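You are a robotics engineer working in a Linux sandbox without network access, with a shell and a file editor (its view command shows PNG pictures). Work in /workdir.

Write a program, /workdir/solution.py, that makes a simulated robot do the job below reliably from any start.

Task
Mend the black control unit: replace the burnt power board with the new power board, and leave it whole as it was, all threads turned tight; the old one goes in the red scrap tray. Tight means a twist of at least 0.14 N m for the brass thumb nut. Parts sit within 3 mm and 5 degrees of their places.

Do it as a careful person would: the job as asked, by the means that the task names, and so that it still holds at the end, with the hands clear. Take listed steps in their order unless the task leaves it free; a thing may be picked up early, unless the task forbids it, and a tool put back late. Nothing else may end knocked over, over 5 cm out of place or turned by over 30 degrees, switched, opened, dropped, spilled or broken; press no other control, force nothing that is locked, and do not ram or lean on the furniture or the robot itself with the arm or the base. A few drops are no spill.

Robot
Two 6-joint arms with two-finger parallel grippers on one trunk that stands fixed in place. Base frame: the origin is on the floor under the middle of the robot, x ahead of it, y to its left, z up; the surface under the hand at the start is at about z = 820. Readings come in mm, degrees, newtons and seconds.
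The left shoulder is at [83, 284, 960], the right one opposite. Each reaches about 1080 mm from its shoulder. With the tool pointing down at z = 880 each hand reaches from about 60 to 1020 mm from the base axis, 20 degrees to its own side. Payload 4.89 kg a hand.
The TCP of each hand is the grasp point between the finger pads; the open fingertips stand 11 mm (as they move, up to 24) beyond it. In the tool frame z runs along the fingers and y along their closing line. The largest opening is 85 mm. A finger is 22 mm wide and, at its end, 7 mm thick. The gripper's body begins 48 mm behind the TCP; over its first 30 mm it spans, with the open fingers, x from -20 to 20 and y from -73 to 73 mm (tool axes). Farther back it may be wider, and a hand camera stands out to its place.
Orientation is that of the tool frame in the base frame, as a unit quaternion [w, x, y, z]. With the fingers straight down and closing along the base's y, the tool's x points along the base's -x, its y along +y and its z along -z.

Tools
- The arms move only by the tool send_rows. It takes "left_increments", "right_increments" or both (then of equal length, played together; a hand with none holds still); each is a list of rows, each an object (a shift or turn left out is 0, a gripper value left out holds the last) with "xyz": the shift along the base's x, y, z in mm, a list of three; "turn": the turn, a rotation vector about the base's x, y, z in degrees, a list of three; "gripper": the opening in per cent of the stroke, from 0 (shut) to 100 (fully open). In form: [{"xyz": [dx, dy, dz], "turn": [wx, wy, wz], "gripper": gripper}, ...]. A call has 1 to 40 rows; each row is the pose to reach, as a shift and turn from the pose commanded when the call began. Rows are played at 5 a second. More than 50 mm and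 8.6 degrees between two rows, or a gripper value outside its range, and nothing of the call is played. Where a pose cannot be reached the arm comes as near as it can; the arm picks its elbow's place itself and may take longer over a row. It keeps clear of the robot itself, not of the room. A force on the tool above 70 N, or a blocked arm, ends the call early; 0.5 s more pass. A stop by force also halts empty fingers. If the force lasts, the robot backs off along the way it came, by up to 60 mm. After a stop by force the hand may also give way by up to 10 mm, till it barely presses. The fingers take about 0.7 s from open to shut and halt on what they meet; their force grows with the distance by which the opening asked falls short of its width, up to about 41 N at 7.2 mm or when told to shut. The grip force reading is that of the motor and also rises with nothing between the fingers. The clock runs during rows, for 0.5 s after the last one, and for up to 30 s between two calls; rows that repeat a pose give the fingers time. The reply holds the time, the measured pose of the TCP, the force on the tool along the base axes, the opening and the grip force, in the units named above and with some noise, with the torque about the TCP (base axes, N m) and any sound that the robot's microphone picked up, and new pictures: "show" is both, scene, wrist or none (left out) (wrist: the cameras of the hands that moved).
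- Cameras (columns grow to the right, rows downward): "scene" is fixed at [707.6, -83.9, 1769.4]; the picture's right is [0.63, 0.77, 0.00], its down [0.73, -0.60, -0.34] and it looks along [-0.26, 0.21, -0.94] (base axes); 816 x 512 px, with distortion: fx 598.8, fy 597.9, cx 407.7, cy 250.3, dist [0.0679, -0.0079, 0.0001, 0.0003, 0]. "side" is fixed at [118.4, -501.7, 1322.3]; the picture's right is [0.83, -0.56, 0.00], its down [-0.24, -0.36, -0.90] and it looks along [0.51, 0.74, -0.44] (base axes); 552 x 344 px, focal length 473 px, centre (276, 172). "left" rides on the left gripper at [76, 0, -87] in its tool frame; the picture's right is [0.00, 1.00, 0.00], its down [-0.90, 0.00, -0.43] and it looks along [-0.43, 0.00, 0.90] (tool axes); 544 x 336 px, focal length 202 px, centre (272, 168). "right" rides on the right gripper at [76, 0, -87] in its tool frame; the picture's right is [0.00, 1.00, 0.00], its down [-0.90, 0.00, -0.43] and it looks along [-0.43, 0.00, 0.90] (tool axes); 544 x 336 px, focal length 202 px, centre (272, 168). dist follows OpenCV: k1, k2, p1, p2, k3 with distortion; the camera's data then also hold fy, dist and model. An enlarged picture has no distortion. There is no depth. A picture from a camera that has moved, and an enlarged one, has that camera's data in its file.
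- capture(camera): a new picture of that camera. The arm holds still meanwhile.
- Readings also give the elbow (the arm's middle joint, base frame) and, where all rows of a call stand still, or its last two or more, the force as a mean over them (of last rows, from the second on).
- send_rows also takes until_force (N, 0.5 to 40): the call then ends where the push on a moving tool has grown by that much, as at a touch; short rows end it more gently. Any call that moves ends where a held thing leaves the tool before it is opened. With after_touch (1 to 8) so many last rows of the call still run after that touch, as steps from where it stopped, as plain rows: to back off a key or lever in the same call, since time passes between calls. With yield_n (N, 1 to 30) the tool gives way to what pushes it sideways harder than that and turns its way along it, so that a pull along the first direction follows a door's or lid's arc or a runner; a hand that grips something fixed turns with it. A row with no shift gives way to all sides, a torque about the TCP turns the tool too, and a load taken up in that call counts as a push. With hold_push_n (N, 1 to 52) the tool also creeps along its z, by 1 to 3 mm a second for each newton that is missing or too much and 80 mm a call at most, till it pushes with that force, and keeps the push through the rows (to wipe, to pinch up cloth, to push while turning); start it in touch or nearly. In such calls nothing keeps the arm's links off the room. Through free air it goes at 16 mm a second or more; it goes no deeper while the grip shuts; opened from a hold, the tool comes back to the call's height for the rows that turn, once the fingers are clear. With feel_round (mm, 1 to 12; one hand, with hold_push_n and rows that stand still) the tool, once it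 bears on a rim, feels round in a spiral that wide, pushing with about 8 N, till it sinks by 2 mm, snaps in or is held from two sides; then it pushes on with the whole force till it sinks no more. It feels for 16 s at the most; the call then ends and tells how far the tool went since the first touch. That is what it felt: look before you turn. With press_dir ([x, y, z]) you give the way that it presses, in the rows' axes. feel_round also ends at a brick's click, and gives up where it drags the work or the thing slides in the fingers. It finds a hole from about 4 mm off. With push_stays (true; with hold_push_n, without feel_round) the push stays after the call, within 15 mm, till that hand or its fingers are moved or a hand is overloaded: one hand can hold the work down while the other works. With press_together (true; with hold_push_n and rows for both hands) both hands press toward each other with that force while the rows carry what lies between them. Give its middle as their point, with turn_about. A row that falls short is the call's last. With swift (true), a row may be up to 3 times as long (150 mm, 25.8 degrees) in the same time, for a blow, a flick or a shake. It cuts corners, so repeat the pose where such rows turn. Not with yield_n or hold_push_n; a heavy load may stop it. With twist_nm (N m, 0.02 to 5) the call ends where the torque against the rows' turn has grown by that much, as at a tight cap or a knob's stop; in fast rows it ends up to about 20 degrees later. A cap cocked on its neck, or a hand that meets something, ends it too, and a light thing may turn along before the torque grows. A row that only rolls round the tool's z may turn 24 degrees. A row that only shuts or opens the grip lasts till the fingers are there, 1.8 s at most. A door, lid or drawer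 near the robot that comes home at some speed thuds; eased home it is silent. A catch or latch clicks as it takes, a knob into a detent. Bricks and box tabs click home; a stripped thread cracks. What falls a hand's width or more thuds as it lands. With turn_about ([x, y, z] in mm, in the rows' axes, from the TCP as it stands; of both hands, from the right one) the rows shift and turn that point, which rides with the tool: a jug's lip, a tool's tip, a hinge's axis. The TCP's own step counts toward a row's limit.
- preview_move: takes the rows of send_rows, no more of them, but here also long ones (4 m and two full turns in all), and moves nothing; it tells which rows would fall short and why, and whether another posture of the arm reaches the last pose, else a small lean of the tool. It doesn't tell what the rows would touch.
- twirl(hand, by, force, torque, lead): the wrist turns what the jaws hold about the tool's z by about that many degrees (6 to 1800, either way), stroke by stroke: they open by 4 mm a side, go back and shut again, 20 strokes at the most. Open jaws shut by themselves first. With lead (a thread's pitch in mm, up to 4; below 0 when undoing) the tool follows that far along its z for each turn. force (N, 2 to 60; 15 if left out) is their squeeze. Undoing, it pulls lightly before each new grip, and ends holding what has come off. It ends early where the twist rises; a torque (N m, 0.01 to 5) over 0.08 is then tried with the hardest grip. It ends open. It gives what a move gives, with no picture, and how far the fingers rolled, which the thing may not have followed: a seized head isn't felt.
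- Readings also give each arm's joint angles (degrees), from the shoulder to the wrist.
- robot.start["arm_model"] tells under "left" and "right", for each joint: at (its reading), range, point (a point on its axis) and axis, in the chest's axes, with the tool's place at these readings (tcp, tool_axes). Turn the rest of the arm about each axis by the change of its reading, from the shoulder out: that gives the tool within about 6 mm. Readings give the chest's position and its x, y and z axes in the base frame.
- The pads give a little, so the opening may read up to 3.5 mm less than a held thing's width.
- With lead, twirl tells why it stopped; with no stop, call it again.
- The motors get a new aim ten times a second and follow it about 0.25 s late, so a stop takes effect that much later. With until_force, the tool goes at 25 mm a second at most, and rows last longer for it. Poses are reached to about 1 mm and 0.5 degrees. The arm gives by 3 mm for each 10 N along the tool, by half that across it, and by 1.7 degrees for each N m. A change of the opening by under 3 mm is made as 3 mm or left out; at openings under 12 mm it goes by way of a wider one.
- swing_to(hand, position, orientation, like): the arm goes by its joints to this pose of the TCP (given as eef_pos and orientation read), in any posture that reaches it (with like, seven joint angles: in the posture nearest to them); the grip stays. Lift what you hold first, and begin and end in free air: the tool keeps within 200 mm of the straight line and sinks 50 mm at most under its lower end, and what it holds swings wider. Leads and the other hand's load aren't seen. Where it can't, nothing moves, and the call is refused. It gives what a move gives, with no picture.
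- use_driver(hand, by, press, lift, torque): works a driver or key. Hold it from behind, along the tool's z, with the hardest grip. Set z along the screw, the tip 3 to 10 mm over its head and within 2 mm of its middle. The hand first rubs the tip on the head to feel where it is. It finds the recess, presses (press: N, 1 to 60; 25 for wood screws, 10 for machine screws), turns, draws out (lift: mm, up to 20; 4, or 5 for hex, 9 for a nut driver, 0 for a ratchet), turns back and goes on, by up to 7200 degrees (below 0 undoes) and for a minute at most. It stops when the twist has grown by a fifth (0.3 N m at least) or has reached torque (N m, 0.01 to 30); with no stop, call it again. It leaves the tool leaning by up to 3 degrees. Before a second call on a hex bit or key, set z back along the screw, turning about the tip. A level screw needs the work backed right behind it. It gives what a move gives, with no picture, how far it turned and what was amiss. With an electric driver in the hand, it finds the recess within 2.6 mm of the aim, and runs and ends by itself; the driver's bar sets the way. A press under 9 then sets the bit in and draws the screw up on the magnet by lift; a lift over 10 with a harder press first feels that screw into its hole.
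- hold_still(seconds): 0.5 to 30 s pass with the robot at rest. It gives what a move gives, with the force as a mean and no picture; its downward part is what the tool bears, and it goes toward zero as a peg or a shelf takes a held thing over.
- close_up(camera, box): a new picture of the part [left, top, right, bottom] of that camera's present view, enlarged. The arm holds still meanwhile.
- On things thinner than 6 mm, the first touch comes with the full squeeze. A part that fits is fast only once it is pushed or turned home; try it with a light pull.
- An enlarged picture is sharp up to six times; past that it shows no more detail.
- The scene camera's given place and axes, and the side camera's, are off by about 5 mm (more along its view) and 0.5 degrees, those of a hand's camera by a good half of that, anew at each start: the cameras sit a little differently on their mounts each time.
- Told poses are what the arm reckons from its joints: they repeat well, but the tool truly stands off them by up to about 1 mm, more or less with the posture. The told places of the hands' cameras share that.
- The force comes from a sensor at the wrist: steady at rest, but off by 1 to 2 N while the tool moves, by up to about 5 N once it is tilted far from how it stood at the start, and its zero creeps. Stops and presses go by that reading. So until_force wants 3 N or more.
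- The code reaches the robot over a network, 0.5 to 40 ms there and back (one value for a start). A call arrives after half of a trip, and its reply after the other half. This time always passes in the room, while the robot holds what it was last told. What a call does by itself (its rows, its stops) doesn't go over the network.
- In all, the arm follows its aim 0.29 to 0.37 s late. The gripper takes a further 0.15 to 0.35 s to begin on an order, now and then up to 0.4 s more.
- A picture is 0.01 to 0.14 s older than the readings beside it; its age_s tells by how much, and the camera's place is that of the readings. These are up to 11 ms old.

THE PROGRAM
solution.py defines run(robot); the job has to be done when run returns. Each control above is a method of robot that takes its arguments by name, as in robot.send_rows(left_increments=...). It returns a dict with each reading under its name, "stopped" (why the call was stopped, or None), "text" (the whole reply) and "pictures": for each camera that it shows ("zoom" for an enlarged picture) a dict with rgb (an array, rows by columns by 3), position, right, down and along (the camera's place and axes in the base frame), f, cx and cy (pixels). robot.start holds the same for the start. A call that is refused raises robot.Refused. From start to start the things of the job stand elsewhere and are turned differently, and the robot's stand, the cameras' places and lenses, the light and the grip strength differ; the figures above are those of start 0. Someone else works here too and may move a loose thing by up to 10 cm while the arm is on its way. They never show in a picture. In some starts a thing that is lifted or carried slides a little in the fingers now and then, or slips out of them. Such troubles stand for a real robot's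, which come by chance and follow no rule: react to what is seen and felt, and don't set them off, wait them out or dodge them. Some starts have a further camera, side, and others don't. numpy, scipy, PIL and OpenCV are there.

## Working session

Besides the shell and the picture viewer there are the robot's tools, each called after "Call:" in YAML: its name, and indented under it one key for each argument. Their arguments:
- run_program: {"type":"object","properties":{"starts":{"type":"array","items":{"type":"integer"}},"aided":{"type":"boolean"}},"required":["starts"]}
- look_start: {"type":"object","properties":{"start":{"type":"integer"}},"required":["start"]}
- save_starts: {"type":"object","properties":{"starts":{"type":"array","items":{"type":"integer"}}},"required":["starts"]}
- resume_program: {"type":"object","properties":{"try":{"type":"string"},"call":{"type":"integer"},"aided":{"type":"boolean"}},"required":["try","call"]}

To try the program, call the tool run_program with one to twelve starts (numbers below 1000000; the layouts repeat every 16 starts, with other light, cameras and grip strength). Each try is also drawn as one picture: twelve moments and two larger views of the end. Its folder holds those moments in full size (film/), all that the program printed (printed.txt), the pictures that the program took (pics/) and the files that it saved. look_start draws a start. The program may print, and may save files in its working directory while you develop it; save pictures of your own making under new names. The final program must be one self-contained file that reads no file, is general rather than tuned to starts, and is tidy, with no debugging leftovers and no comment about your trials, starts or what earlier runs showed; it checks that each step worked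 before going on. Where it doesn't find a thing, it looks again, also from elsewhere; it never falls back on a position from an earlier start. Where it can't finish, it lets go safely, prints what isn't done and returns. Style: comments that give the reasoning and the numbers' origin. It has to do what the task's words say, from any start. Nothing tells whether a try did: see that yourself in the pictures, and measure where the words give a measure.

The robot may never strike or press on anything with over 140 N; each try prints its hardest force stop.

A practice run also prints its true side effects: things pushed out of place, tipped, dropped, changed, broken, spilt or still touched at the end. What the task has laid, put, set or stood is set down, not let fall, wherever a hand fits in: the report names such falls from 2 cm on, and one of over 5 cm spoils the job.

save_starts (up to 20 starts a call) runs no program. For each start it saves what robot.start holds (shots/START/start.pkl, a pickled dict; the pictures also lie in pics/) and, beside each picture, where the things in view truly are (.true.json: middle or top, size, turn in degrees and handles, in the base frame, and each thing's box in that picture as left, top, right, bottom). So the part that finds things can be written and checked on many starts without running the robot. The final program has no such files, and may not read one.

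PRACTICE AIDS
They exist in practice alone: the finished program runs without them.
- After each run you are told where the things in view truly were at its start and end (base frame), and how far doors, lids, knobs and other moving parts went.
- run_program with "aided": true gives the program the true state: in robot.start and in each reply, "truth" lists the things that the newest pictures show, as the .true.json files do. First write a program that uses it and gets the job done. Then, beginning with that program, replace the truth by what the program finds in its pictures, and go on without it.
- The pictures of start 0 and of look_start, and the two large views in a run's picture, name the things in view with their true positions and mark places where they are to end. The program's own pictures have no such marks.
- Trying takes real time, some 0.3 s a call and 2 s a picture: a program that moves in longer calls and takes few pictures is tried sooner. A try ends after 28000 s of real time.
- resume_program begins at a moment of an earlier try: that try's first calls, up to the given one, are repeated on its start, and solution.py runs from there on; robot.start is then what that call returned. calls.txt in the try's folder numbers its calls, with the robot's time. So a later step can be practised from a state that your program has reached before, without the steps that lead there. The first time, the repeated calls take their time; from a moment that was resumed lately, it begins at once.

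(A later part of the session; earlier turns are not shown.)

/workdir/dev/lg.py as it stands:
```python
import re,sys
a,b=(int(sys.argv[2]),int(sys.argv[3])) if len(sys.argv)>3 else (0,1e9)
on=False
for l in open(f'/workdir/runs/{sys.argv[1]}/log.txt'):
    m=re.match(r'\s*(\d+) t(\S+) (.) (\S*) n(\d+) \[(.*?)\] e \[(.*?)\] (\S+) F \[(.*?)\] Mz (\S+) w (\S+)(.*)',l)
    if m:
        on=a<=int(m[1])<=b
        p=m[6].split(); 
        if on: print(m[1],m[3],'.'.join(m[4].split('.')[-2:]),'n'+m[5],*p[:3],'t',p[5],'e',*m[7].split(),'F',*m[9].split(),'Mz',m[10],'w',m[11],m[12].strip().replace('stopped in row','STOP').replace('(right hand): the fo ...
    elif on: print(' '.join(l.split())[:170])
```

Call:
run_program:
  starts: [60,51,57,53,54,63,50,52]

```text
start 60: the program ran to its end; ended at 251 s after 162 calls; force stops 0; side effects: none; picture: runs/021_start60/film.png
truly, at the start (base frame, mm): control unit case middle [905.0, -175.0, 850.0], turned -63.0 degrees; new power board middle [960.0, -21.0, 831.0], turned 6.0 degrees; control unit lid middle [902.0, -169.0, 870.0], turned -63.0 degrees; brass thumb nut middle [878.0, -123.0, 875.0], turned -63.0 degrees; brass thumb nut middle [926.0, -215.0, 875.0], turned -63.0 degrees; ctl scrap top [897.0, 141.0, 824.0], turned 81.0 degrees
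truly, at the end (base frame, mm): control unit case middle [881.0, -169.0, 850.0], turned -61.0 degrees; new power board middle [960.0, -21.0, 831.0], turned 6.0 degrees; control unit lid middle [878.0, -163.0, 870.0], turned -61.0 degrees; brass thumb nut middle [853.0, -118.0, 875.0], turned -61.0 degrees; brass thumb nut middle [876.0, -123.0, 875.0], turned -74.0 degrees; ctl scrap top [897.0, 141.0, 824.0], turned 81.0 degrees
truly, parts that move: throttle knob turns from 0 (shut) to 230 (open) degrees: 0 at the start, 0 to 0 on the way, 0 at the end; power lock switch turns from -13 (shut) to 13 (open) degrees: -13 at the start, -13 to -13 on the way, -13 at the end
Trying again: the first thumb nut is not in the fingers.
Trying again: something was in the way of the fingers at the first thumb nut.
Trying again: something was in the way of the fingers at the first thumb nut.
Trying again: something was in the way of the fingers at the first thumb nut.
Trying again: something was in the way of the fingers at the first thumb nut.
Stopped: something was in the way of the fingers at the first thumb nut. Not done: take off the first thumb nut; take off the second thumb nut; take off the lid; take out the logic board; lay the burnt power board in the scrap tray; fit the new power board; plug in the logic board; put on the lid; screw the first thumb nut tight; screw the second thumb nut tight; put the unit back

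start 51: the program ran to its end; ended at 150 s after 118 calls; force stops 0; side effects: ctl power on the floor; picture: runs/021_start51/film.png
truly, at the start (base frame, mm): control unit case middle [833.0, -84.0, 850.0], turned -65.0 degrees; new power board middle [786.0, 139.0, 831.0], turned -116.0 degrees; control unit lid middle [830.0, -78.0, 870.0], turned -65.0 degrees; brass thumb nut middle [808.0, -31.0, 875.0], turned -65.0 degrees; brass thumb nut middle [852.0, -125.0, 875.0], turned -65.0 degrees; ctl scrap top [900.0, 89.0, 824.0], turned -92.0 degrees
truly, at the end (base frame, mm): control unit case middle [893.0, -514.0, 850.0], turned -151.0 degrees; new power board middle [1188.0, 205.0, 11.0], turned -157.0 degrees; control unit lid middle [898.0, -511.0, 870.0], turned -151.0 degrees; brass thumb nut middle [944.0, -486.0, 875.0], turned -151.0 degrees; brass thumb nut middle [853.0, -536.0, 876.0], turned 72.0 degrees; ctl scrap top [902.0, 141.0, 824.0], turned -118.0 degrees
truly, parts that move: power lock switch turns from -13 (shut) to 13 (open) degrees: -13 at the start, -13 to -13 on the way, -13 at the end; throttle knob turns from 0 (shut) to 230 (open) degrees: 0 at the start, 0 to 0 on the way, 0 at the end
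Trying again: the first thumb nut is not in the fingers.
Trying again: the first thumb nut did not come down on its place.
Trying again: the first thumb nut did not come down on its place.
Trying again: the first thumb nut did not come down on its place.
Trying again: the first thumb nut did not come down on its place.
Stopped: the first thumb nut did not come down on its place. Not done: take off the first thumb nut; take off the second thumb nut; take off the lid; take out the logic board; lay the burnt power board in the scrap tray; fit the new power board; plug in the logic board; put on the lid; screw the first thumb nut tight; screw the second thumb nut tight; put the unit back

start 57: the program ran to its end; ended at 203 s after 418 calls; force stops 0; side effects: none; picture: runs/021_start57/film.png
truly, at the start (base frame, mm): control unit case middle [747.0, -153.0, 850.0], turned -106.0 degrees; new power board middle [646.0, -1.0, 831.0], turned 38.0 degrees; control unit lid middle [749.0, -147.0, 870.0], turned -106.0 degrees; brass thumb nut middle [764.0, -97.0, 875.0], turned -106.0 degrees; brass thumb nut middle [735.0, -197.0, 875.0], turned -106.0 degrees; ctl scrap top [735.0, 141.0, 824.0], turned -96.0 degrees; red scrap tray middle [735.0, 141.0, 831.0], turned -96.0 degrees; steel parts dish middle [910.0, 150.0, 841.0], turned -90.0 degrees
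truly, at the end (base frame, mm): control unit case middle [747.0, -153.0, 850.0], turned -106.0 degrees; new power board middle [646.0, -1.0, 831.0], turned 38.0 degrees; control unit lid middle [749.0, -147.0, 870.0], turned -106.0 degrees; brass thumb nut middle [764.0, -97.0, 875.0], turned -106.0 degrees; brass thumb nut middle [735.0, -197.0, 875.0], turned -106.0 degrees; ctl scrap top [735.0, 141.0, 824.0], turned -96.0 degrees
truly, parts that move: throttle knob turns from 0 (shut) to 230 (open) degrees: 0 at the start, 0 to 0 on the way, 0 at the end; power lock switch turns from -13 (shut) to 13 (open) degrees: -13 at the start, -13 to -13 on the way, -13 at the end
Trying again: the control unit cannot be seen clearly.
Trying again: the control unit cannot be seen clearly.
Trying again: the control unit cannot be seen clearly.
Trying again: the control unit cannot be seen clearly.
Trying again: the control unit cannot be seen clearly.
Stopped: the control unit cannot be seen clearly. Not done: find the things; bring the unit within reach; calibrate the camera; take off the first thumb nut; take off the second thumb nut; take off the lid; take out the logic board; lay the burnt power board in the scrap tray; fit the new power board; plug in the logic board; put on the lid; screw the first thumb nut tight; screw the second thumb nut tight; put the unit back

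start 53: the program ran to its end; ended at 310 s after 535 calls; force stops 0; side effects: none; picture: runs/021_start53/film.png
truly, at the start (base frame, mm): control unit case middle [579.0, -96.0, 850.0], turned -7.0 degrees; new power board middle [703.0, -21.0, 831.0], turned -77.0 degrees; control unit lid middle [572.0, -95.0, 870.0], turned -7.0 degrees; brass thumb nut middle [521.0, -89.0, 875.0], turned -7.0 degrees; brass thumb nut middle [624.0, -101.0, 875.0], turned -7.0 degrees; ctl scrap top [413.0, 5.0, 824.0], turned -45.0 degrees; steel parts dish middle [608.0, 184.0, 841.0], turned -45.0 degrees; red scrap tray middle [413.0, 5.0, 831.0], turned -45.0 degrees; soft paint brush middle [749.0, 255.0, 828.0], turned -37.0 degrees; clear glass fuse middle [751.0, 47.0, 825.0], turned -33.0 degrees; smoky glass fuse middle [770.0, 79.0, 825.0], turned -59.0 degrees; wash bowl middle [788.0, 393.0, 854.0], turned -45.0 degrees
truly, at the end (base frame, mm): control unit case middle [579.0, -96.0, 850.0], turned -7.0 degrees; new power board middle [703.0, -21.0, 831.0], turned -77.0 degrees; control unit lid middle [572.0, -95.0, 870.0], turned -7.0 degrees; brass thumb nut middle [521.0, -89.0, 875.0], turned -7.0 degrees; brass thumb nut middle [624.0, -101.0, 875.0], turned -7.0 degrees; ctl scrap top [413.0, 5.0, 824.0], turned -45.0 degrees
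truly, parts that move: power lock switch turns from -13 (shut) to 13 (open) degrees: -13 at the start, -13 to -13 on the way, -13 at the end; throttle knob turns from 0 (shut) to 230 (open) degrees: 0 at the start, 0 to 0 on the way, 0 at the end
Trying again: the control unit cannot be seen clearly.
Trying again: the control unit cannot be seen clearly.
Trying again: the control unit cannot be seen clearly.
Trying again: the control unit cannot be seen clearly.
Trying again: the control unit cannot be seen clearly.
Stopped: the control unit cannot be seen clearly. Not done: bring the unit within reach; calibrate the camera; take off the first thumb nut; take off the second thumb nut; take off the lid; take out the logic board; lay the burnt power board in the scrap tray; fit the new power board; plug in the logic board; put on the lid; screw the first thumb nut tight; screw the second thumb nut tight; put the unit back

start 54: the program ran to its end; ended at 838 s after 411 calls; force stops 0; side effects: none; picture: runs/021_start54/film.png
truly, at the start (base frame, mm): control unit case middle [667.0, -107.0, 850.0], turned -60.0 degrees; new power board middle [437.0, -26.0, 831.0], turned 98.0 degrees; control unit lid middle [663.0, -102.0, 870.0], turned -60.0 degrees; brass thumb nut middle [637.0, -57.0, 875.0], turned -60.0 degrees; brass thumb nut middle [690.0, -147.0, 875.0], turned -60.0 degrees; ctl scrap top [509.0, 76.0, 824.0], turned -52.0 degrees; steel parts dish middle [608.0, 184.0, 841.0], turned -45.0 degrees; red scrap tray middle [509.0, 76.0, 831.0], turned -52.0 degrees; soft paint brush middle [750.0, 255.0, 828.0], turned -37.0 degrees; clear glass fuse middle [751.0, 46.0, 825.0], turned -33.0 degrees; smoky glass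 fuse middle [770.0, 79.0, 825.0], turned -59.0 degrees; wash bowl middle [788.0, 392.0, 854.0], turned -45.0 degrees; power lock switch middle [830.0, 8.0, 853.0], turned to -13.0 degrees (shut -13.0, open 13.0); lab beaker middle [898.0, 233.0, 867.0], turned -45.0 degrees; throttle knob middle [865.0, -26.0, 860.0], turned to 0.0 degrees (shut 0.0, open 230.0); test throttle box middle [852.0, -18.0, 834.0], turned -45.0 degrees
truly, at the end (base frame, mm): control unit case middle [666.0, -108.0, 850.0], turned -60.0 degrees; new power board middle [664.0, -102.0, 835.0], turned -59.0 degrees; control unit lid middle [664.0, -103.0, 870.0], turned -60.0 degrees; brass thumb nut middle [637.0, -57.0, 875.0], turned 116.0 degrees; brass thumb nut middle [690.0, -147.0, 875.0], turned -168.0 degrees; burnt power board middle [509.0, 77.0, 835.0], turned -34.0 degrees; ctl scrap top [509.0, 76.0, 824.0], turned -52.0 degrees
truly, parts that move: power lock switch turns from -13 (shut) to 13 (open) degrees: -13 at the start, -13 to -13 on the way, -13 at the end; throttle knob turns from 0 (shut) to 230 (open) degrees: 0 at the start, 0 to 0 on the way, 0 at the end
Trying again: the lid did not come down on its place.

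start 63: the program ran to its end; ended at 209 s after 418 calls; force stops 0; side effects: none; picture: runs/021_start63/film.png
truly, at the start (base frame, mm): control unit case middle [704.0, -73.0, 850.0], turned 28.0 degrees; new power board middle [558.0, -24.0, 831.0], turned -88.0 degrees; control unit lid middle [699.0, -76.0, 870.0], turned 28.0 degrees; brass thumb nut middle [653.0, -101.0, 875.0], turned 28.0 degrees; brass thumb nut middle [745.0, -51.0, 875.0], turned 28.0 degrees; ctl scrap top [467.0, 73.0, 824.0], turned -150.0 degrees; red scrap tray middle [467.0, 73.0, 831.0], turned -150.0 degrees; steel parts dish middle [643.0, 219.0, 841.0], turned -45.0 degrees; clear glass fuse middle [787.0, 82.0, 825.0], turned -33.0 degrees; smoky glass fuse middle [805.0, 115.0, 825.0], turned -59.0 degrees; soft paint brush middle [785.0, 290.0, 828.0], turned -37.0 degrees; power lock switch middle [866.0, 44.0, 853.0], turned to -13.0 degrees (shut -13.0, open 13.0); throttle knob middle [900.0, 9.0, 860.0], turned to 0.0 degrees (shut 0.0, open 230.0); test throttle box middle [887.0, 18.0, 834.0], turned -45.0 degrees
truly, at the end (base frame, mm): control unit case middle [704.0, -73.0, 850.0], turned 28.0 degrees; new power board middle [558.0, -24.0, 831.0], turned -88.0 degrees; control unit lid middle [699.0, -76.0, 870.0], turned 28.0 degrees; brass thumb nut middle [653.0, -101.0, 875.0], turned 28.0 degrees; brass thumb nut middle [745.0, -51.0, 875.0], turned 28.0 degrees; ctl scrap top [467.0, 73.0, 824.0], turned -150.0 degrees
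truly, parts that move: power lock switch turns from -13 (shut) to 13 (open) degrees: -13 at the start, -13 to -13 on the way, -13 at the end; throttle knob turns from 0 (shut) to 230 (open) degrees: 0 at the start, 0 to 0 on the way, 0 at the end
Trying again: the control unit cannot be seen clearly.
Trying again: the control unit cannot be seen clearly.
Trying again: the control unit cannot be seen clearly.
Trying again: the control unit cannot be seen clearly.
Trying again: the control unit cannot be seen clearly.
Stopped: the control unit cannot be seen clearly. Not done: find the things; bring the unit within reach; calibrate the camera; take off the first thumb nut; take off the second thumb nut; take off the lid; take out the logic board; lay the burnt power board in the scrap tray; fit the new power board; plug in the logic board; put on the lid; screw the first thumb nut tight; screw the second thumb nut tight; put the unit back

start 50: the program ran to its end; ended at 836 s after 445 calls; force stops 0; side effects: none; picture: runs/021_start50/film.png
truly, at the start (base frame, mm): control unit case middle [562.0, -63.0, 850.0], turned 23.0 degrees; new power board middle [420.0, -5.0, 831.0], turned -144.0 degrees; control unit lid middle [556.0, -65.0, 870.0], turned 23.0 degrees; brass thumb nut middle [509.0, -85.0, 875.0], turned 23.0 degrees; brass thumb nut middle [604.0, -45.0, 875.0], turned 23.0 degrees; ctl scrap top [502.0, 99.0, 824.0], turned -45.0 degrees; steel parts dish middle [608.0, 184.0, 841.0], turned -45.0 degrees; red scrap tray middle [502.0, 99.0, 831.0], turned -45.0 degrees; soft paint brush middle [749.0, 255.0, 828.0], turned -37.0 degrees; clear glass fuse middle [751.0, 47.0, 825.0], turned -33.0 degrees; smoky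 glass fuse middle [770.0, 79.0, 825.0], turned -59.0 degrees; throttle knob middle [865.0, -26.0, 860.0], turned to 0.0 degrees (shut 0.0, open 230.0); power lock switch middle [830.0, 9.0, 853.0], turned to -13.0 degrees (shut -13.0, open 13.0); test throttle box middle [852.0, -17.0, 834.0], turned -45.0 degrees
truly, at the end (base frame, mm): control unit case middle [564.0, -60.0, 850.0], turned 20.0 degrees; new power board middle [557.0, -63.0, 835.0], turned 21.0 degrees; control unit lid middle [559.0, -62.0, 870.0], turned 20.0 degrees; brass thumb nut middle [509.0, -80.0, 875.0], turned -88.0 degrees; brass thumb nut middle [607.0, -44.0, 875.0], turned -57.0 degrees; burnt power board middle [502.0, 100.0, 835.0], turned -28.0 degrees; ctl scrap top [502.0, 99.0, 824.0], turned -45.0 degrees
truly, parts that move: throttle knob turns from 0 (shut) to 230 (open) degrees: 0 at the start, 0 to 0 on the way, 0 at the end; power lock switch turns from -13 (shut) to 13 (open) degrees: -13 at the start, -13 to -13 on the way, -13 at the end
Trying again: the lid did not come down on its place.
Trying again: the lid is not in the fingers.
Trying again: the new power board is not in the fingers.

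start 52: the program ran to its end; ended at 195 s after 399 calls; force stops 0; side effects: none; picture: runs/021_start52/film.png
truly, at the start (base frame, mm): control unit case middle [595.0, -73.0, 850.0], turned -20.0 degrees; new power board middle [421.0, 6.0, 831.0], turned -145.0 degrees; control unit lid middle [589.0, -71.0, 870.0], turned -20.0 degrees; brass thumb nut middle [540.0, -54.0, 875.0], turned -20.0 degrees; brass thumb nut middle [638.0, -89.0, 875.0], turned -20.0 degrees; ctl scrap top [502.0, 99.0, 824.0], turned -45.0 degrees; steel parts dish middle [608.0, 184.0, 841.0], turned -45.0 degrees; red scrap tray middle [502.0, 99.0, 831.0], turned -45.0 degrees; soft paint brush middle [750.0, 255.0, 828.0], turned -37.0 degrees; clear glass fuse middle [751.0, 46.0, 825.0], turned -33.0 degrees; smoky glass fuse middle [770.0, 79.0, 825.0], turned -59.0 degrees; power lock switch middle [830.0, 8.0, 853.0], turned to -13.0 degrees (shut -13.0, open 13.0); wash bowl middle [788.0, 392.0, 854.0], turned -45.0 degrees
truly, at the end (base frame, mm): control unit case middle [595.0, -73.0, 850.0], turned -20.0 degrees; new power board middle [421.0, 6.0, 831.0], turned -145.0 degrees; control unit lid middle [589.0, -71.0, 870.0], turned -20.0 degrees; brass thumb nut middle [540.0, -54.0, 875.0], turned -20.0 degrees; brass thumb nut middle [638.0, -89.0, 875.0], turned -20.0 degrees; ctl scrap top [502.0, 99.0, 824.0], turned -45.0 degrees
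truly, parts that move: power lock switch turns from -13 (shut) to 13 (open) degrees: -13 at the start, -13 to -13 on the way, -13 at the end; throttle knob turns from 0 (shut) to 230 (open) degrees: 0 at the start, 0 to 0 on the way, 0 at the end
Trying again: the control unit cannot be seen clearly.
Trying again: the control unit cannot be seen clearly.
Trying again: the control unit cannot be seen clearly.
Trying again: the control unit cannot be seen clearly.
Trying again: the control unit cannot be seen clearly.
Stopped: the control unit cannot be seen clearly. Not done: calibrate the camera; take off the first thumb nut; take off the second thumb nut; take off the lid; take out the logic board; lay the burnt power board in the scrap tray; fit the new power board; plug in the logic board; put on the lid; screw the first thumb nut tight; screw the second thumb nut tight; put the unit back
```

```bash
cd /workdir; for s in 57 53 63 52; do echo == $s; grep -E "fit |seek|STEP|SETBACK" runs/021_start$s/log.txt | tr -s ' ' | cut -c1-175 | awk '/SETBACK/{exit} {print}' | head -32 | tail -24; done
```

```text
== 57
 fit 9 survey.find.confirm UNIT q 0.25 [ 742.42 -147.71 820.2 -106.41 0.03 0. ] d [-2.62 0.72 -0. -0.04 -0. -0. ]
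 seek 10 820.0 [(1.21, array([ 753. , -147.02, -104. ])), (0.59, array([792. , -48.02, 64. ])), (0.56, array([ 693. , -180.02, 160. ]))]
 fit 11 find.sight.confirm UNIT q 0.29 [ 751.68 -145.33 819.9 -106.34 -0. -0. ] d [-1.32 -1.69 -0.1 -2.34 -0. -0. ]
 fit 12 find.sight.confirm UNIT q 0.03 [791.06 -47.63 820. 60.9 -0. -0. ] d [-0.07 1.01 -0. -3.1 -0. -0. ]
 fit 13 find.sight.confirm UNIT q 0.09 [ 692.42 -182.09 820. 162.96 0. -0. ] d [-0.17 2.14 0. 2.96 0. -0. ]
 seek 14 820.0 [(0.72, array([ 527. , -247.02, 136. ])), (0.69, array([ 530. , -349.02, 0. ])), (0.68, array([ 539. , -160.02, 32. ]))]
 fit 15 search.sight.confirm UNIT q 0.01 [ 527.19 -248.26 820. 137.04 -0. -0. ] d [-1. 0.77 0. 1.04 -0. -0. ]
 fit 16 search.sight.confirm UNIT q 0.02 [ 531.93 -349.63 820. 3.14 0. 0. ] d [ 1.93 -0.61 -0. 3.14 0. 0. ]
 fit 17 search.sight.confirm UNIT q 0.01 [ 538.2 -160.5 820. 32.92 -0. -0. ] d [-0.94 0.02 0. 0.92 -0. -0. ]
 seek 18 820.0 [(0.98, array([ 752. , -139.02, -104. ])), (0.82, array([ 704. , -187.02, -168. ])), (0.69, array([ 950. , -217.02, 112. ]))]
 fit 19 search.sight.confirm UNIT q 0.81 [ 748.86 -143.14 819.97 -106.57 -0.01 0.04] d [ 4.76 -2.05 -0.03 -2.57 -0.01 0.04]
 fit 21 survey.find.confirm UNIT q 0.29 [ 749.59 -144.06 820.02 -106.52 -0.01 0.03] d [ 0.67 0.97 0.05 0.06 0. -0. ]
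 seek 22 820.0 [(1.21, array([ 751.86, -146.14, -104. ])), (0.57, array([790.86, -50.14, 64. ])), (0.56, array([ 886.86, -254.14, -8. ]))]
 fit 23 find.sight.confirm UNIT q 0.29 [ 752.27 -144.9 819.9 -106.52 -0. -0. ] d [-1.31 0.11 -0.1 -2.52 -0. -0. ]
 fit 24 find.sight.confirm UNIT q 0.07 [789.12 -50.82 820. 62.35 0. -0. ] d [-1.37 1.26 -0. -1.65 0. -0. ]
 fit 25 find.sight.confirm UNIT q 0.02 [ 886.52 -253.3 820. -7.61 -0. 0. ] d [-0.45 0.78 -0. 0.39 -0. 0. ]
 seek 26 820.0 [(0.71, array([ 540.86, -234.14, 136. ])), (0.66, array([ 666.86, -300.14, -128. ])), (0.66, array([ 546.86, -339.14, 0. ]))]
 fit 27 search.sight.confirm UNIT q 0.01 [ 542.21 -233.81 820. 137.41 0. -0. ] d [-0.75 -1.18 0. 1.41 0. -0. ]
 fit 28 search.sight.confirm UNIT q 0.03 [ 667.74 -300.79 820. -125.74 -0. -0. ] d [-0.03 1.1 0. 2.26 -0. -0. ]
 fit 29 search.sight.confirm UNIT q 0.11 [ 541.11 -341.62 820. 13.89 0. -0. ] d [-5.75 -2.48 0. 13.89 0. -0. ]
 seek 30 820.0 [(0.99, array([ 750.86, -141.14, -104. ])), (0.82, array([ 702.86, -189.14, -168. ])), (0.68, array([ 948.86, -219.14, 112. ]))]
 fit 31 search.sight.confirm UNIT q 0.84 [ 748.79 -143.29 819.98 -106.55 -0.01 0.04] d [ 2.59 -1.48 -0.02 -2.55 -0.01 0.04]
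 fit 33 survey.find.confirm UNIT q 0.27 [ 749.66 -144.05 820.02 -106.52 -0.01 0.04] d [ 0.48 1.04 0.04 0.03 0. -0. ]
 seek 34 820.0 [(1.2, array([ 751.79, -146.29, -104. ])), (0.57, array([790.79, -50.29, 64. ])), (0.56, array([ 886.79, -254.29, -8. ]))]
== 53
 fit 9 survey.find.confirm UNIT q 0.14 [573.89 -91.59 820.22 -7.24 0.01 -0.01] d [ 2.85 1.46 0.01 -0.35 -0. 0. ]
 seek 10 820.0 [(1.25, array([576.89, -98.69, -8. ])), (0.59, array([ 618.89, -152.69, -112. ])), (0.57, array([ 522.89, -140.69, 88. ]))]
 fit 11 find.sight.confirm UNIT q 0.62 [575.45 -99.02 820.08 -7.34 -0.01 -0. ] d [-1.38 -0.53 0.08 0.66 -0.01 -0. ]
STEP 24 bring_near
 fit 26 find_case.find.confirm UNIT q 0.50 [574.59 -99.3 820.13 -7.36 -0.02 -0.01] d [-0.82 -0.38 0.05 -0.02 -0.01 -0. ]
 seek 27 820.0 [(1.25, array([575.45, -99.02, -8. ])), (0.62, array([ 617.45, -153.02, -112. ])), (0.6, array([650.45, -54.02, 80. ]))]
 fit 28 find.sight.confirm UNIT q 0.35 [574.96 -99.25 820.05 -7.22 -0.01 -0. ] d [-0.45 -0.29 0.05 0.78 -0.01 -0. ]
 fit 29 find.sight.confirm UNIT q 0.08 [ 615.11 -152.76 819.99 -110.85 0. -0. ] d [ 0.63 -2.27 -0.01 1.15 0. -0. ]
 fit 30 find.sight.confirm UNIT q 0.06 [651.17 -53.98 820. 78.6 -0. -0. ] d [ 0.17 -0.7 0. -1.4 -0. -0. ]
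 seek 31 820.0 [(0.73, array([ 433.45, -307.02, -8. ])), (0.68, array([ 385.45, -148.02, 48. ])), (0.65, array([ 499.45, -142.02, -48. ]))]
 fit 32 search.sight.confirm UNIT q 0.02 [ 436.21 -307.05 820. -9.34 -0. 0. ] d [ 2.74 0.35 0. -1.34 -0. 0. ]
 fit 33 search.sight.confirm UNIT q 0.02 [ 385. -148.26 820. 47.3 0. -0. ] d [-0.48 0.18 -0. -0.7 0. -0. ]
 fit 34 search.sight.confirm UNIT q 0.00 [ 498.53 -141.03 820. -47.83 0. -0. ] d [-1.35 -0.02 0. 0.17 0. -0. ]
 seek 35 820.0 [(0.94, array([ 562.45, -106.02, -8. ])), (0.7, array([589.45, 151.98, 136. ])), (0.67, array([634.45, -73.02, 56. ]))]
 fit 36 search.sight.confirm UNIT q 0.43 [ 564.82 -100.5 820.02 -6.69 0.01 0. ] d [1.58 5.8 0.02 1.31 0.01 0. ]
 fit 37 search.sight.confirm UNIT q 0.08 [591.41 153.88 820. 139.16 0. 0. ] d [-0.09 -2.73 -0. 3.16 0. 0. ]
 fit 38 search.sight.confirm UNIT q 0.03 [632.63 -74.16 820. 54.66 -0. -0. ] d [-1.96 0.87 0. -1.34 -0. -0. ]
 seek 40 820.0 [(1.26, array([575.45, -99.02, -8. ])), (0.67, array([ 812.45, 2.98, -160. ])), (0.66, array([ 611.45, 155.98, -176. ]))]
 fit 41 search.sight.confirm UNIT q 0.62 [574.47 -98.76 820.09 -7.34 -0.01 -0. ] d [-1. 0.12 0.09 0.66 -0.01 -0. ]
 fit 43 find_case.find.confirm UNIT q 0.35 [575.11 -99.26 820.13 -7.17 -0.02 -0.01] d [ 0.69 -0.42 0.04 0.17 -0.02 -0. ]
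 seek 44 820.0 [(1.24, array([574.47, -98.76, -8. ])), (0.61, array([ 616.47, -152.76, -112. ])), (0.6, array([ 508.47, -140.76, 72. ]))]
 fit 45 find.sight.confirm UNIT q 0.50 [575.43 -99.37 820.04 -7.24 -0.01 -0. ] d [ 1.04 -0.47 0.04 0.76 -0.01 -0. ]
 fit 46 find.sight.confirm UNIT q 0.05 [ 615.41 -152.59 819.98 -110.25 -0. 0. ] d [ 0.24 -1.05 -0.02 1.75 -0. 0. ]
 fit 47 find.sight.confirm UNIT q 0.03 [ 509.57 -138.16 820.01 70.17 -0. -0. ] d [ 2.81 -0.24 0.01 -1.83 -0. -0. ]
== 63
 fit 9 survey.find.confirm UNIT q 0.11 [708.96 -69.26 819.87 28.3 0.02 0. ] d [ 1.77 -2.83 -0.08 0.17 0.02 0. ]
 seek 10 820.0 [(1.14, array([700.06, -73.61, 24. ])), (0.64, array([826.06, 31.39, 176. ])), (0.57, array([ 766.06, -100.61, -72. ]))]
 fit 11 find.sight.confirm UNIT q 0.30 [697. -75.27 819.92 28.16 0.02 0. ] d [-3.48 -0.27 -0.08 4.16 0.02 0. ]
 fit 12 find.sight.confirm UNIT q 0.03 [826.2 31.88 820. 174.99 -0. 0. ] d [-0.11 -0.5 -0. -1.01 -0. 0. ]
 fit 13 find.sight.confirm UNIT q 0.07 [ 764.85 -102.13 819.98 -70.99 -0. -0. ] d [ 1.07 -1.62 -0.02 1.01 -0. -0. ]
 seek 14 820.0 [(0.79, array([702.06, -65.61, 32. ])), (0.74, array([ 807.06, -494.61, -136. ])), (0.72, array([ 639.06, -353.61, -16. ]))]
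 fit 15 search.sight.confirm UNIT q 0.09 [702.23 -65.34 820. 32.67 -0. 0. ] d [ 0.28 0.14 -0. 0.67 -0. 0. ]
 fit 16 search.sight.confirm UNIT q 0.03 [ 805.18 -496.05 820. -138.95 0. 0. ] d [ 2.36 -0.27 0. -2.95 0. 0. ]
 fit 17 search.sight.confirm UNIT q 0.02 [ 637.95 -351.79 820. -15.82 -0. -0. ] d [-1.57 1.44 -0. 0.18 -0. -0. ]
 seek 18 820.0 [(1.1, array([687.06, -77.61, 32. ])), (0.7, array([648.06, 225.39, 104. ])), (0.64, array([ 765.06, -41.61, -160. ]))]
 fit 19 search.sight.confirm UNIT q 0.59 [692.17 -74.11 820.15 28.08 0.02 0.02] d [ 6.18 0.27 0.15 -3.92 0.02 0.02]
 fit 21 survey.find.confirm UNIT q 0.38 [694.98 -76.07 820.09 28.19 0.04 0.02] d [ 1.56 -3.05 -0.06 0.11 0.01 0. ]
 seek 22 820.0 [(1.19, array([701.17, -74.11, 24. ])), (0.62, array([821.17, 30.89, 176. ])), (0.56, array([ 764.17, -101.11, -72. ]))]
 fit 23 find.sight.confirm UNIT q 0.27 [698.26 -74.26 819.95 28.17 0.02 -0. ] d [-2.71 1.04 -0.05 4.17 0.02 -0. ]
 fit 24 find.sight.confirm UNIT q 0.05 [821.39 31.2 820. 176.21 -0. 0. ] d [-0.2 -0.32 0. 0.21 -0. 0. ]
 fit 25 find.sight.confirm UNIT q 0.07 [ 764.52 -100.91 820.01 -67.9 0. -0. ] d [-0.08 0.4 0.01 4.1 0. -0. ]
 seek 26 820.0 [(0.77, array([703.17, -66.11, 32. ])), (0.74, array([ 736.17, -525.11, -176. ])), (0.73, array([ 616.17, -366.11, -16. ]))]
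 fit 27 search.sight.confirm UNIT q 0.24 [704.72 -67.01 820. 30.61 0. 0. ] d [ 0.84 -1.59 -0. -1.39 0. 0. ]
 fit 28 search.sight.confirm UNIT q 0.00 [ 741.07 -523.56 820. -170.99 0. -0. ] d [-5. -1.2 0. 5.01 0. -0. ]
 fit 29 search.sight.confirm UNIT q 0.00 [ 617.96 -368.26 820. -16.63 0. 0. ] d [ 2.32 -1.57 0. -0.63 0. 0. ]
 seek 30 820.0 [(1.09, array([688.17, -75.11, 32. ])), (0.7, array([646.17, 224.89, 104. ])), (0.64, array([ 766.17, -42.11, -160. ]))]
 fit 31 search.sight.confirm UNIT q 0.59 [692.14 -74.09 820.16 28.09 0.02 0.02] d [ 3.91 -1.24 0.16 -3.91 0.02 0.02]
 fit 33 survey.find.confirm UNIT q 0.35 [695.03 -75.98 820.1 28.17 0.04 0.02] d [ 1.66 -3.04 -0.06 0.07 0.01 0. ]
 seek 34 820.0 [(1.19, array([701.14, -74.09, 24. ])), (0.63, array([821.14, 30.91, 176. ])), (0.56, array([ 764.14, -101.09, -72. ]))]
== 52
 fit 9 survey.find.confirm UNIT q 0.24 [592.68 -61.54 819.82 -19.36 -0. 0. ] d [ 1.97 2.5 -0. 0.77 -0. 0. ]
 seek 10 820.0 [(1.25, array([592.98, -72.21, -24. ])), (0.59, array([ 619.98, -135.21, -120. ])), (0.56, array([ 691.98, -102.21, -16. ]))]
 fit 11 find.sight.confirm UNIT q 0.50 [592.07 -71.84 819.92 -19.42 0. -0. ] d [-0.98 -0.02 -0.08 4.58 0. -0. ]
 fit 12 find.sight.confirm UNIT q 0.10 [ 621.04 -136.58 820. -109.92 -0. -0. ] d [ 0.65 1.6 0. 10.08 -0. -0. ]
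 fit 13 find.sight.confirm UNIT q 0.00 [692.44 -99.81 820. -14.74 -0. -0. ] d [-0.21 2.44 0. 1.26 -0. -0. ]
 seek 14 820.0 [(0.73, array([ 411.98, -238.21, 0. ])), (0.68, array([ 522.98, -208.21, -24. ])), (0.65, array([591.98, -79.21, 176. ]))]
 fit 15 search.sight.confirm UNIT q 0.00 [ 413.37 -239.09 820. -1.51 0. 0. ] d [ 1.39 -0.88 0. -1.51 0. 0. ]
 fit 16 search.sight.confirm UNIT q 0.02 [ 522.87 -210.47 820. -24.27 0. 0. ] d [ 0.82 -2.1 -0. -0.27 0. 0. ]
 fit 17 search.sight.confirm UNIT q 0.01 [589.7 -80.61 820. 172.57 0. 0. ] d [ 2.18 1.56 -0. -3.43 0. 0. ]
 seek 18 820.0 [(1.11, array([579.98, -70.21, -16. ])), (0.7, array([606.98, 190.79, 72. ])), (0.65, array([672.98, 175.79, -96. ]))]
 fit 19 search.sight.confirm UNIT q 0.65 [584.66 -72.91 820.07 -19.45 -0.02 0.01] d [ 5.24 -1.3 0.07 -3.45 -0.02 0.01]
 fit 21 survey.find.confirm UNIT q 0.43 [589.03 -71.12 820. -19.39 -0.02 0.02] d [ 3.53 3.14 -0.07 0.06 -0. 0. ]
 seek 22 820.0 [(1.24, array([593.66, -72.91, -24. ])), (0.58, array([ 617.66, -135.91, -120. ])), (0.56, array([ 689.66, -108.91, -24. ]))]
 fit 23 find.sight.confirm UNIT q 0.62 [589.74 -71.32 819.9 -19.35 -0. 0.01] d [-4.23 -0.15 -0.1 4.65 -0. 0.01]
STEP 36 bring_near
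 fit 38 find_case.find.confirm UNIT q 0.57 [588.08 -71.95 819.73 -19.48 0.02 0.01] d [-1.36 -1.14 -0.17 -0.13 0.02 0. ]
STEP 38 calibrate
 fit 40 calibrate.find.confirm UNIT q 0.32 [586.65 -71.8 819.64 -19.48 0.03 0.01] d [-1.4 -0.33 -0.09 0. 0.01 -0. ]
 seek 41 820.0 [(1.11, array([588.08, -71.95, -24. ])), (0.55, array([ 612.08, -137.95, -120. ])), (0.51, array([ 510.08, -212.95, 136. ]))]
 fit 42 find.sight.confirm UNIT q 0.39 [585.02 -71.11 819.89 -19.35 0.01 -0. ] d [-3.13 -0.48 -0.11 4.65 0.01 -0. ]
 fit 43 find.sight.confirm UNIT q 0.10 [ 616.49 -136.66 820. -109.7 -0. -0. ] d [-3.32 3.17 -0. 10.3 -0. -0. ]
 fit 44 find.sight.confirm UNIT q 0.00 [ 510.08 -212.95 820. 136. 0. 0. ] d [ 0. -0. 0. 0. 0. 0.]
 seek 45 820.0 [(0.72, array([ 383.08, -267.95, 0. ])), (0.67, array([ 509.08, -231.95, -24. ])), (0.66, array([ 353.08, -159.95, 152. ]))]
 fit 46 search.sight.confirm UNIT q 0.02 [ 385.81 -267.65 820. -2.43 -0. 0. ] d [ 2.73 0.3 -0. -2.43 -0. 0. ]
```

```bash
cd /workdir; python dev/lg.py 021_start51 24 118 | grep -v parking | cut -c1-170 | head -120
```

```text
25 r travel.move n6 827.5 -75.3 931.7 t -80.1 e -0.4 0. -0.3 F 0.3 -0.3 -0.3 Mz 0.0 w 85.1 
fit 26 find_case.find.confirm UNIT q 0.84 [833.34 -75.61 819.01 -65.18 -0.03 0.02] d [ 2.55 4.88 -0.53 0.02 -0. 0.02]
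STEP 26 calibrate
27 r travel.move n4 833.3 -76.1 1029.5 t -120.1 e -0. -0.5 -0.5 F 0.8 0.1 -0.5 Mz 0.0 w 85.1 
fit 28 calibrate.find.confirm UNIT q 0.84 [834.33 -78.34 818.92 -65.15 -0.04 0.02] d [ 2.89 -0.25 -0.09 0.03 -0. 0.01]
29 r travel.move n2 834.4 -78. 1030.4 t -120. e 0.1 0.3 0.4 F 0.6 0.4 -0.5 Mz 0.0 w 85.1 
31 r travel.move n7 834.1 -78.3 1030.1 t 0. e -0.2 0. 0.1 F 0.5 -0.2 0.1 Mz 0.02 w 85.1 
33 r travel.move n7 834.1 -78.2 1030. t 119.8 e -0.2 0.1 0. F 0.3 0.1 -0.2 Mz 0.01 w 85.1 
35 r travel.move n4 834.5 -78.2 931.9 t 119.7 e 0.2 0.1 -0.1 F 0.7 -0.4 0. Mz 0.01 w 85.1 
37 r travel.move n7 834.2 -78.1 932.2 t 0.1 e -0.1 0.2 0.2 F 0.6 0. -0.2 Mz 0.0 w 85.1 
39 r travel.move n7 834. -78.1 932. t -120.1 e -0.3 0.2 0. F 0.6 0. -0.1 Mz 0.0 w 85.1 
fit 30 persist.calibrate UNIT q 0.82 [830.07 -78.69 818.93 -65.24 -0.06 0.02] d [-1.48 -4.01 0. -0.09 -0.03 -0.01] [-3.52 1.21 0.05] [ 0.01 -0.18 -0.01]
STEP 40 remove first thumb nut
41 r travel.move n3 830.4 -78.7 932. t -80.2 e 0.2 -0. 0. F 0.9 0.1 0. Mz 0.01 w 85.1 
fit 42 find_case.find.confirm UNIT q 0.81 [830.05 -78.79 818.85 -65.24 -0.07 0.03] d [ 0.09 -0.06 -0.07 0. -0. 0.02]
43 r travel.move n5 852. -126.2 932. t -0.2 e 0.1 -0.2 0. F 0.3 -0.2 0.1 Mz 0.01 w 28.2 
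44 l holding.move n15 808.5 29.7 968.7 t 43.1 e 0.1 -0.8 0. F 0.3 -1.8 2.7 Mz 0.03 w 0.0 
45 l holding.feel n19 826.9 -10.6 899.7 t 45.4 e -0.3 -0.3 -0.3 F 0.1 -1.6 2.6 Mz 0.04 w 0.0 
46 l holding.feel n11 827. -10.6 888.7 t 45.4 e -0.2 -0.3 6.7 F 0.9 -2. 4.5 Mz 0.0 w 0.0 STOP 10 (left hand): the force on the tool changed
47 l at_nut.holding n3 827. -10.5 888.2 t 45.1 e 0. 0.1 3.5 F -0.5 -1.8 9.5 Mz 0.03 w 0.0 
48 l at_nut.holding n3 826.8 -10.5 888.1 t 45.2 e -0.2 0.1 5.8 F -0.8 -1.9 13.6 Mz 0.02 w 0.0 
49 l at_nut.holding n3 826.8 -10.5 888.1 t 45.2 e -0.2 0.1 7.1 F -1. -1.9 15.4 Mz 0.02 w 0.0 
50 l at_nut.holding n3 826.8 -10.4 888.1 t 45.1 e -0.2 0.2 7.7 F -1.4 -1.9 17.2 Mz 0.04 w 0.0 
fit 51 unscrew.at_nut.confirm UNIT q 0.82 [829.87 -78.88 818.7 -65.21 -0.06 0.03] d [ 0.01 -0.2 -0.16 0.03 0. -0.01]
52 r straddle.move n9 850.9 -126.6 932.7 t -166.4 e -0.9 -0.5 0.7 F 0.6 0.1 0.1 Mz 0.0 w 28.2 
53 r straddle.feel n6 851.4 -126.6 914.6 t -166.2 e -0.4 -0.5 -0.1 F 0.8 -0.2 0.4 Mz 0.01 w 28.2 
54 r straddle.feel n8 851.3 -126.3 897. t -166.3 e -0.5 -0.2 0.3 F 0.5 0.3 0.1 Mz 0.01 w 28.2 
55 r unscrew.set_fingers n2 850.8 -125.8 897.4 t -166.3 e -1. 0.3 0.7 F -1. 1.8 1.3 Mz 0.02 w 19.8 
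56 r remove.unscrew n17 850.4 -125.5 898.3 t 166.1 e -1.4 0.6 -1.3 F -2. 2.1 -1. Mz -0.02 w 19.8 
57 r clasp.set_fingers n2 850.5 -125.5 898.3 t 166.1 e -1.3 0.6 -1.3 F -1.9 2.2 -0.8 Mz -0.01 w 19.8 
fit 58 unscrew.clasp.seeming_grip NUT q 0.53 [ 855.43 -125.67 870.46 -65.14 4.16 0.36] d [ 0.44 3.94 -3.03 0.02 4.13 0.38]
fit 58 unscrew.clasp.seeming_grip NUT q 0.58 [ 855.25 -125.99 870.78 -65.16 0.59 0.26] d [ 0.64 3.64 -2.71 0. 0.56 0.28]
59 r lift.move n7 849.6 -124.2 925.1 t 165.9 e -2.2 1.9 -6.9 F -0.5 7.1 -11.5 Mz -0.03 w 21.1 
60 r lift.move n3 852.5 -126.4 933.1 t 165.8 e 0.7 -0.3 1.1 F -1. 6.3 -9.6 Mz -0.03 w 21.1 
61 r at_nut.move n9 853.3 -128.1 938.6 t 5.4 e 1.4 -2.1 6.6 F 0.5 0.3 0. Mz 0.01 w 0.0 STOP 8 (right hand): the held thing left the tool;
62 r at_nut.move n2 852. -126.3 932.3 t 0. e 0.1 -0.3 0.3 F 0.5 0.1 0.4 Mz 0.01 w 0.0 
63 l holding.move n5 827.3 -11.4 906.4 t 45.2 e 0.1 -1.1 6.4 F 0.2 -2. 2.4 Mz 0.04 w 0.0 
64 l holding.move n3 828. -10.1 900. t 45.1 e 0.8 0.2 -0. F 0.2 -1.7 2.3 Mz 0.04 w 0.0 
65 l holding.move n3 809.2 30.8 968.9 t 43. e 0.8 0.3 0.2 F 0.5 -1.7 2.3 Mz 0.0 w 0.0 
66 l rest.move n15 400.6 420.2 1169.7 t -0.3 e 0.7 0.2 -0.2 F 0.4 -0.4 -0.1 Mz -0.01 w 0.0 
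67 r travel.move n6 763.3 43.1 931.9 t 38.5 e -0.4 0. -0.1 F 0.7 -0.1 0. Mz 0.01 w 0.0 
SETBACK 67 the first thumb nut is not in the fingers
68 r travel.move n8 851.8 -125.9 970. t -79.9 e 0.1 0.2 0. F 0.2 0.5 0.1 Mz 0.02 w 84.8 
fit 69 locate.find.confirm NUT q 0.14 [ 848.55 -129.82 865.68 -65.21 -0.06 0.03] d [ 2.05 -4.45 0. -0. 0. -0. ]
fit 69 locate.find.confirm NUT q 0.19 [ 849.38 -130. 863.91 -65.16 3.43 1.25] d [ 2.56 -3.77 -1.76 0.06 3.49 1.23]
seek 70 820.0 [(0.89, array([807.73, -39.59, 0. ]))]
seek 70 845.0 [(0.94, array([809.23, -41.09, 0. ]))]
seek 70 870.0 [(0.94, array([810.73, -44.09, 0. ]))]
seek 71 820.0 [(1.0, array([815.73, -52.59, 0. ])), (0.69, array([1205.73, -403.59, 0. ])), (0.3, array([1216.23, -300.09, 0. ]))]
seek 71 845.0 [(1.0, array([814.23, -49.59, 0. ])), (0.68, array([1193.73, -391.59, 0. ])), (0.3, array([1204.23, -289.59, 0. ]))]
seek 71 870.0 [(1.0, array([814.23, -46.59, 0. ])), (0.66, array([1183.23, -378.09, 0. ]))]
fit 72 search.sight.confirm NUT q 0.69 [815.4 -52.67 820.01 0. -0. -0. ] d [-0.33 -0.08 0.01 0. -0. -0. ]
73 r travel.move n3 815.9 -52.4 970.3 t -80.1 e 0.5 0.3 0.3 F 0.9 0.2 0.2 Mz 0.0 w 84.8 
fit 74 locate.find.confirm NUT q 0.10 [815.86 -51.77 820.01 0. -0. -0. ] d [ 0.47 0.89 -0. 0. -0. 0. ]
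fit 74 locate.find.confirm NUT q 0.15 [816.56 -52.95 816.33 0.01 -0.95 0.11] d [ 1.16 -0.29 -3.68 0.01 -0.95 0.11]
seek 75 820.0 [(0.91, array([ 861.4 , -180.67, 0. ])), (0.75, array([820.9 , -51.67, 0. ])), (0.39, array([ 855.4 , -165.67, 0. ]))]
seek 75 845.0 [(0.93, array([ 853.9 , -161.17, 0. ])), (0.67, array([816.4 , -45.67, 0. ])), (0.41, array([ 847.9 , -146.17, 0. ]))]
seek 75 870.0 [(0.98, array([ 843.4 , -138.67, 0. ])), (0.57, array([810.4 , -38.17, 0. ]))]
fit 76 find.sight.confirm NUT q 0.81 [ 842.98 -138.2 870.02 -0. -0. -0. ] d [-0.42 0.47 0.02 -0. -0. -0. ]
77 r travel.move n3 843.1 -138.3 970.2 t -80.2 e 0.1 -0.1 0.2 F 0.3 -0.2 0.3 Mz 0.02 w 84.8 
fit 78 locate.find.confirm NUT q 0.86 [ 843.82 -140.03 870.02 0. -0. -0. ] d [ 0.84 -1.83 0. 0. -0. 0. ]
79 r travel.move n9 843.9 -139.8 970.3 t 79.9 e 0.1 0.2 0.3 F 0.4 -0.1 -0.1 Mz 0.01 w 84.8 
fit 80 locate.find.confirm NUT q 0.84 [ 844.9 -143.78 870.06 0.98 -0. -0. ] d [ 1.08 -3.75 0.03 0.98 0. -0. ]
locate first thumb nut [ 844.72 -141.91 865.53 0.98 0. 0. ] sits False
81 r travel.move n2 845.1 -141.9 931.8 t 80.6 e 0.4 0. -0.2 F 0.5 -0.2 0.3 Mz 0.03 w 84.8 
fit 82 fetch.find.confirm NUT q 0.75 [ 844.56 -141.34 865.49 -1.19 -0. 0. ] d [-0.15 0.58 -0.04 -2.17 -0. 0. ]
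83 r straddle.move n2 845.2 -141.9 931.8 t 78.6 e 0.6 -0.6 -0.2 F 0.1 -0.1 0.6 Mz 0.02 w 32.0 
84 r straddle.feel n6 844.6 -141.3 914.5 t 78.6 e 0. 0. 0. F 0.5 0.2 0.1 Mz 0.01 w 32.0 
85 r straddle.feel n8 844.5 -141.3 896.7 t 78.6 e -0.1 0. 0.2 F 0.7 -0.3 0.6 Mz 0.02 w 32.0 
86 r clasp.set_fingers n2 844.5 -141.3 896.8 t 78.6 e -0.1 0. 0.3 F 0.6 0.1 0.5 Mz 0.03 w 20.8 
fit 87 grasp.clasp.seeming_grip NUT q 0.82 [ 844.58 -141.17 865.42 -1.15 -1. 0.02] d [ 0.6 0.69 0.36 -0. -0.9 0.12]
slide first thumb nut fetch.grasp.g 1.15 [-0.69 -0.6 -0.36] [-0.12 0.9 0. ]
88 r lift.move n7 844.7 -141.2 931.6 t 78.6 e 0.1 0.1 0.1 F 0.4 0. -5.1 Mz 0.03 w 20.5 
89 r travel.move n6 763.2 42.1 932.1 t 65.9 e 0.2 0.1 0.1 F 0.5 -1.8 -1.1 Mz -0.01 w 20.5 
fit 90 set_down.carry.seeming_grip NUT q 0.27 [763.39 41.72 899.84 -0.06 -5.28 -0.03] d [-0.03 -0.21 -0.81 -0.01 -4.38 0.16]
fit 90 set_down.carry.seeming_grip NUT q 0.27 [763.39 41.73 899.85 -0.06 -5.19 -0.02] d [-0.03 -0.19 -0.8 -0.01 -4.29 0.16]
91 r lower.move n2 763.3 42. 931.9 t 65.9 e 0.3 -0. -0.1 F 0.7 -0.4 -2.9 Mz -0.02 w 20.5 
92 r lower.feel n16 763.2 41.8 896.8 t 65.9 e 0.2 -0.2 33.5 F 0.3 -0.3 -1.2 Mz 0.03 w 19.8 STOP 10  heard: thud
lower first thumb nut 45.5
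SETBACK 92 the first thumb nut did not come down on its place
93 r rise.move n3 763. 41.7 931.4 t 65.8 e -0.2 -0.1 -0.6 F 1. -0.1 -5.4 Mz -0.02 w 19.8 
94 r travel.move n11 769.1 -389.7 932.1 t 23.5 e 0.1 0.3 0.1 F 1. 0.4 -4.6 Mz 0.02 w 19.8 
fit 95 set_down.carry.seeming_grip NUT q 0.45 [ 771.2 -389.61 897.82 -74.84 -10.34 -0.43] d [-0.03 1.29 -3.36 0.03 -9.41 -0.21]
fit 95 set_down.carry.seeming_grip NUT q 0.45 [ 771.19 -389.61 897.83 -74.84 -10.35 -0.42] d [-0.03 1.28 -3.35 0.03 -9.41 -0.21]
slide first thumb nut set_down.carry.g 0.77 [-1.23 0.04 3.38] [ 0.2 9.41 -0.04]
96 r lower.move n3 761.8 -391.2 931.7 t 23.9 e -0.6 0.7 -0.3 F 0.8 -0.3 -5.1 Mz 0.04 w 19.8 
97 r lower.feel n16 762. -391.1 918.6 t 23.5 e -0.4 0.8 52.6 F 0.5 0.1 -5. Mz 0.05 w 19.8 STOP 5 d
lower first thumb nut 64.6
SETBACK 97 the first thumb nut did not come down on its place
98 r rise.move n2 762.5 -391.2 933. t 23.5 e 0.5 -0.1 1. F 0.4 0.4 -5.2 Mz 0.02 w 19.8 
99 r travel.move n3 774.7 -461.2 933.7 t 29.1 e 0.3 -0.3 1.7 F 1. 0.4 -3.9 Mz 0.08 w 19.8 
fit 100 set_down.carry.seeming_grip NUT q 0.79 [ 779.03 -460.51 899.63 -74.65 -16.97 -0.64] d [ 0.17 -3.23 -0.54 0.24 -16.35 -0.85]
slide first thumb nut set_down.carry.g 0.18 [ 3.27 -0.17 -0.05] [ 0.84 16.35 -0.25]
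101 r lower.move n4 768.7 -463.8 933.3 t 29.4 e 0.4 -0.9 1.3 F 0.6 0.6 -4.8 Mz 0.02 w 19.8 
102 r lower.feel n16 768.8 -463.8 932.2 t 29.5 e 0.5 -0.9 68.1 F 0.6 0.2 -6.1 Mz 0.03 w 19.8 STOP 3 d
lower first thumb nut 80.1
SETBACK 102 the first thumb nut did not come down on its place
103 r travel.move n3 839.8 -461.9 932.3 t 28.2 e -0.5 1. 0.3 F -0.2 -0.2 -2.7 Mz 0.05 w 19.8 
fit 104 set_down.carry.seeming_grip NUT q 0.20 [ 853.71 -458.37 900.01 -74.7 -5.3 0.02] d [ 0.06 0.27 -0.94 -0.01 -4.79 0.06]
fit 104 set_down.carry.seeming_grip NUT q 0.27 [ 854.82 -457.75 901.97 -74.7 -2.99 0.08] d [-0.24 1.49 1.03 -0.01 -2.48 0.11]
105 r lower.move n2 839.9 -462.6 932.4 t 27.6 e -0.4 0.3 0.4 F 1.1 0.1 -3.8 Mz 0.1 w 19.8 
106 r lower.feel n16 840.4 -462.8 919.8 t 27.6 e 0.1 0.1 55.7 F 1.2 0.3 -5.4 Mz 0.08 w 19.8 STOP 5 d
lower first thumb nut 67.6
SETBACK 106 the first thumb nut did not come down on its place
107 r rise.move n2 840.2 -462.5 932.6 t 27.7 e -0.2 0.3 0.6 F 1.2 -0.2 -5.6 Mz 0.08 w 19.8 
108 r travel.move n4 924.2 -510.6 933.8 t 30. e -0.1 0.3 1.8 F 1.2 0.5 -5.5 Mz 0.04 w 19.8 
fit 109 set_down.carry.seeming_grip NUT q 0.32 [ 941.23 -506.09 900.56 -74.77 -0.49 0.39] d [-0.12 3.84 -2.01 -0. 0.04 0.47]
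fit 109 set_down.carry.seeming_grip NUT q 0.29 [ 937.43 -506.92 903.87 -74.78 -3.7 0.14] d [-0.31 -0.08 1.26 -0.01 -3.18 0.22]
slide first thumb nut set_down.carry.g 0.14 [-2.53 0.08 3.52] [-0.42 -0.04 0.21]
110 r lower.move n2 924.2 -510.7 933.9 t 30. e -0.1 0.2 1.9 F 0.5 0.6 -4.6 Mz 0.03 w 19.8 
111 r lower.feel n16 923.8 -510.3 931.4 t 29.9 e -0.5 0.6 67.3 F 1.4 0.1 -5.6 Mz 0.07 w 19.8 STOP 3 d
lower first thumb nut 79.4
SETBACK 111 the first thumb nut did not come down on its place
112 r travel.move n3 858.6 -528.7 933.7 t 32.3 e 0.3 0.2 1.7 F 2. 1. -3.7 Mz 0.03 w 19.8 
fit 113 set_down.carry.seeming_grip NUT q 0.33 [ 873.55 -524.97 902.66 -74.83 -3.43 -0.05] d [-0.03 1.51 0.48 0.01 -2.85 -0.09]
fit 113 set_down.carry.seeming_grip NUT q 0.22 [ 871.27 -526.26 903.71 -74.85 -4.15 0.21] d [ 0.61 -1.05 1.5 -0.01 -3.57 0.17]
slide first thumb nut set_down.carry.g 1.40 [-1.56 0.04 0.25] [ 0.1 2.85 -0. ]
114 r lower.move n2 855.7 -530.5 933. t 32.6 e 0.3 -0.7 1. F 0.1 -0.1 -3.8 Mz 0.06 w 19.8 
115 r lower.feel n16 855.7 -529.8 931.6 t 32.5 e 0.3 -0. 68.8 F 0.8 0.1 -5.4 Mz 0.04 w 19.8 STOP 3 d
lower first thumb nut 80.8
```

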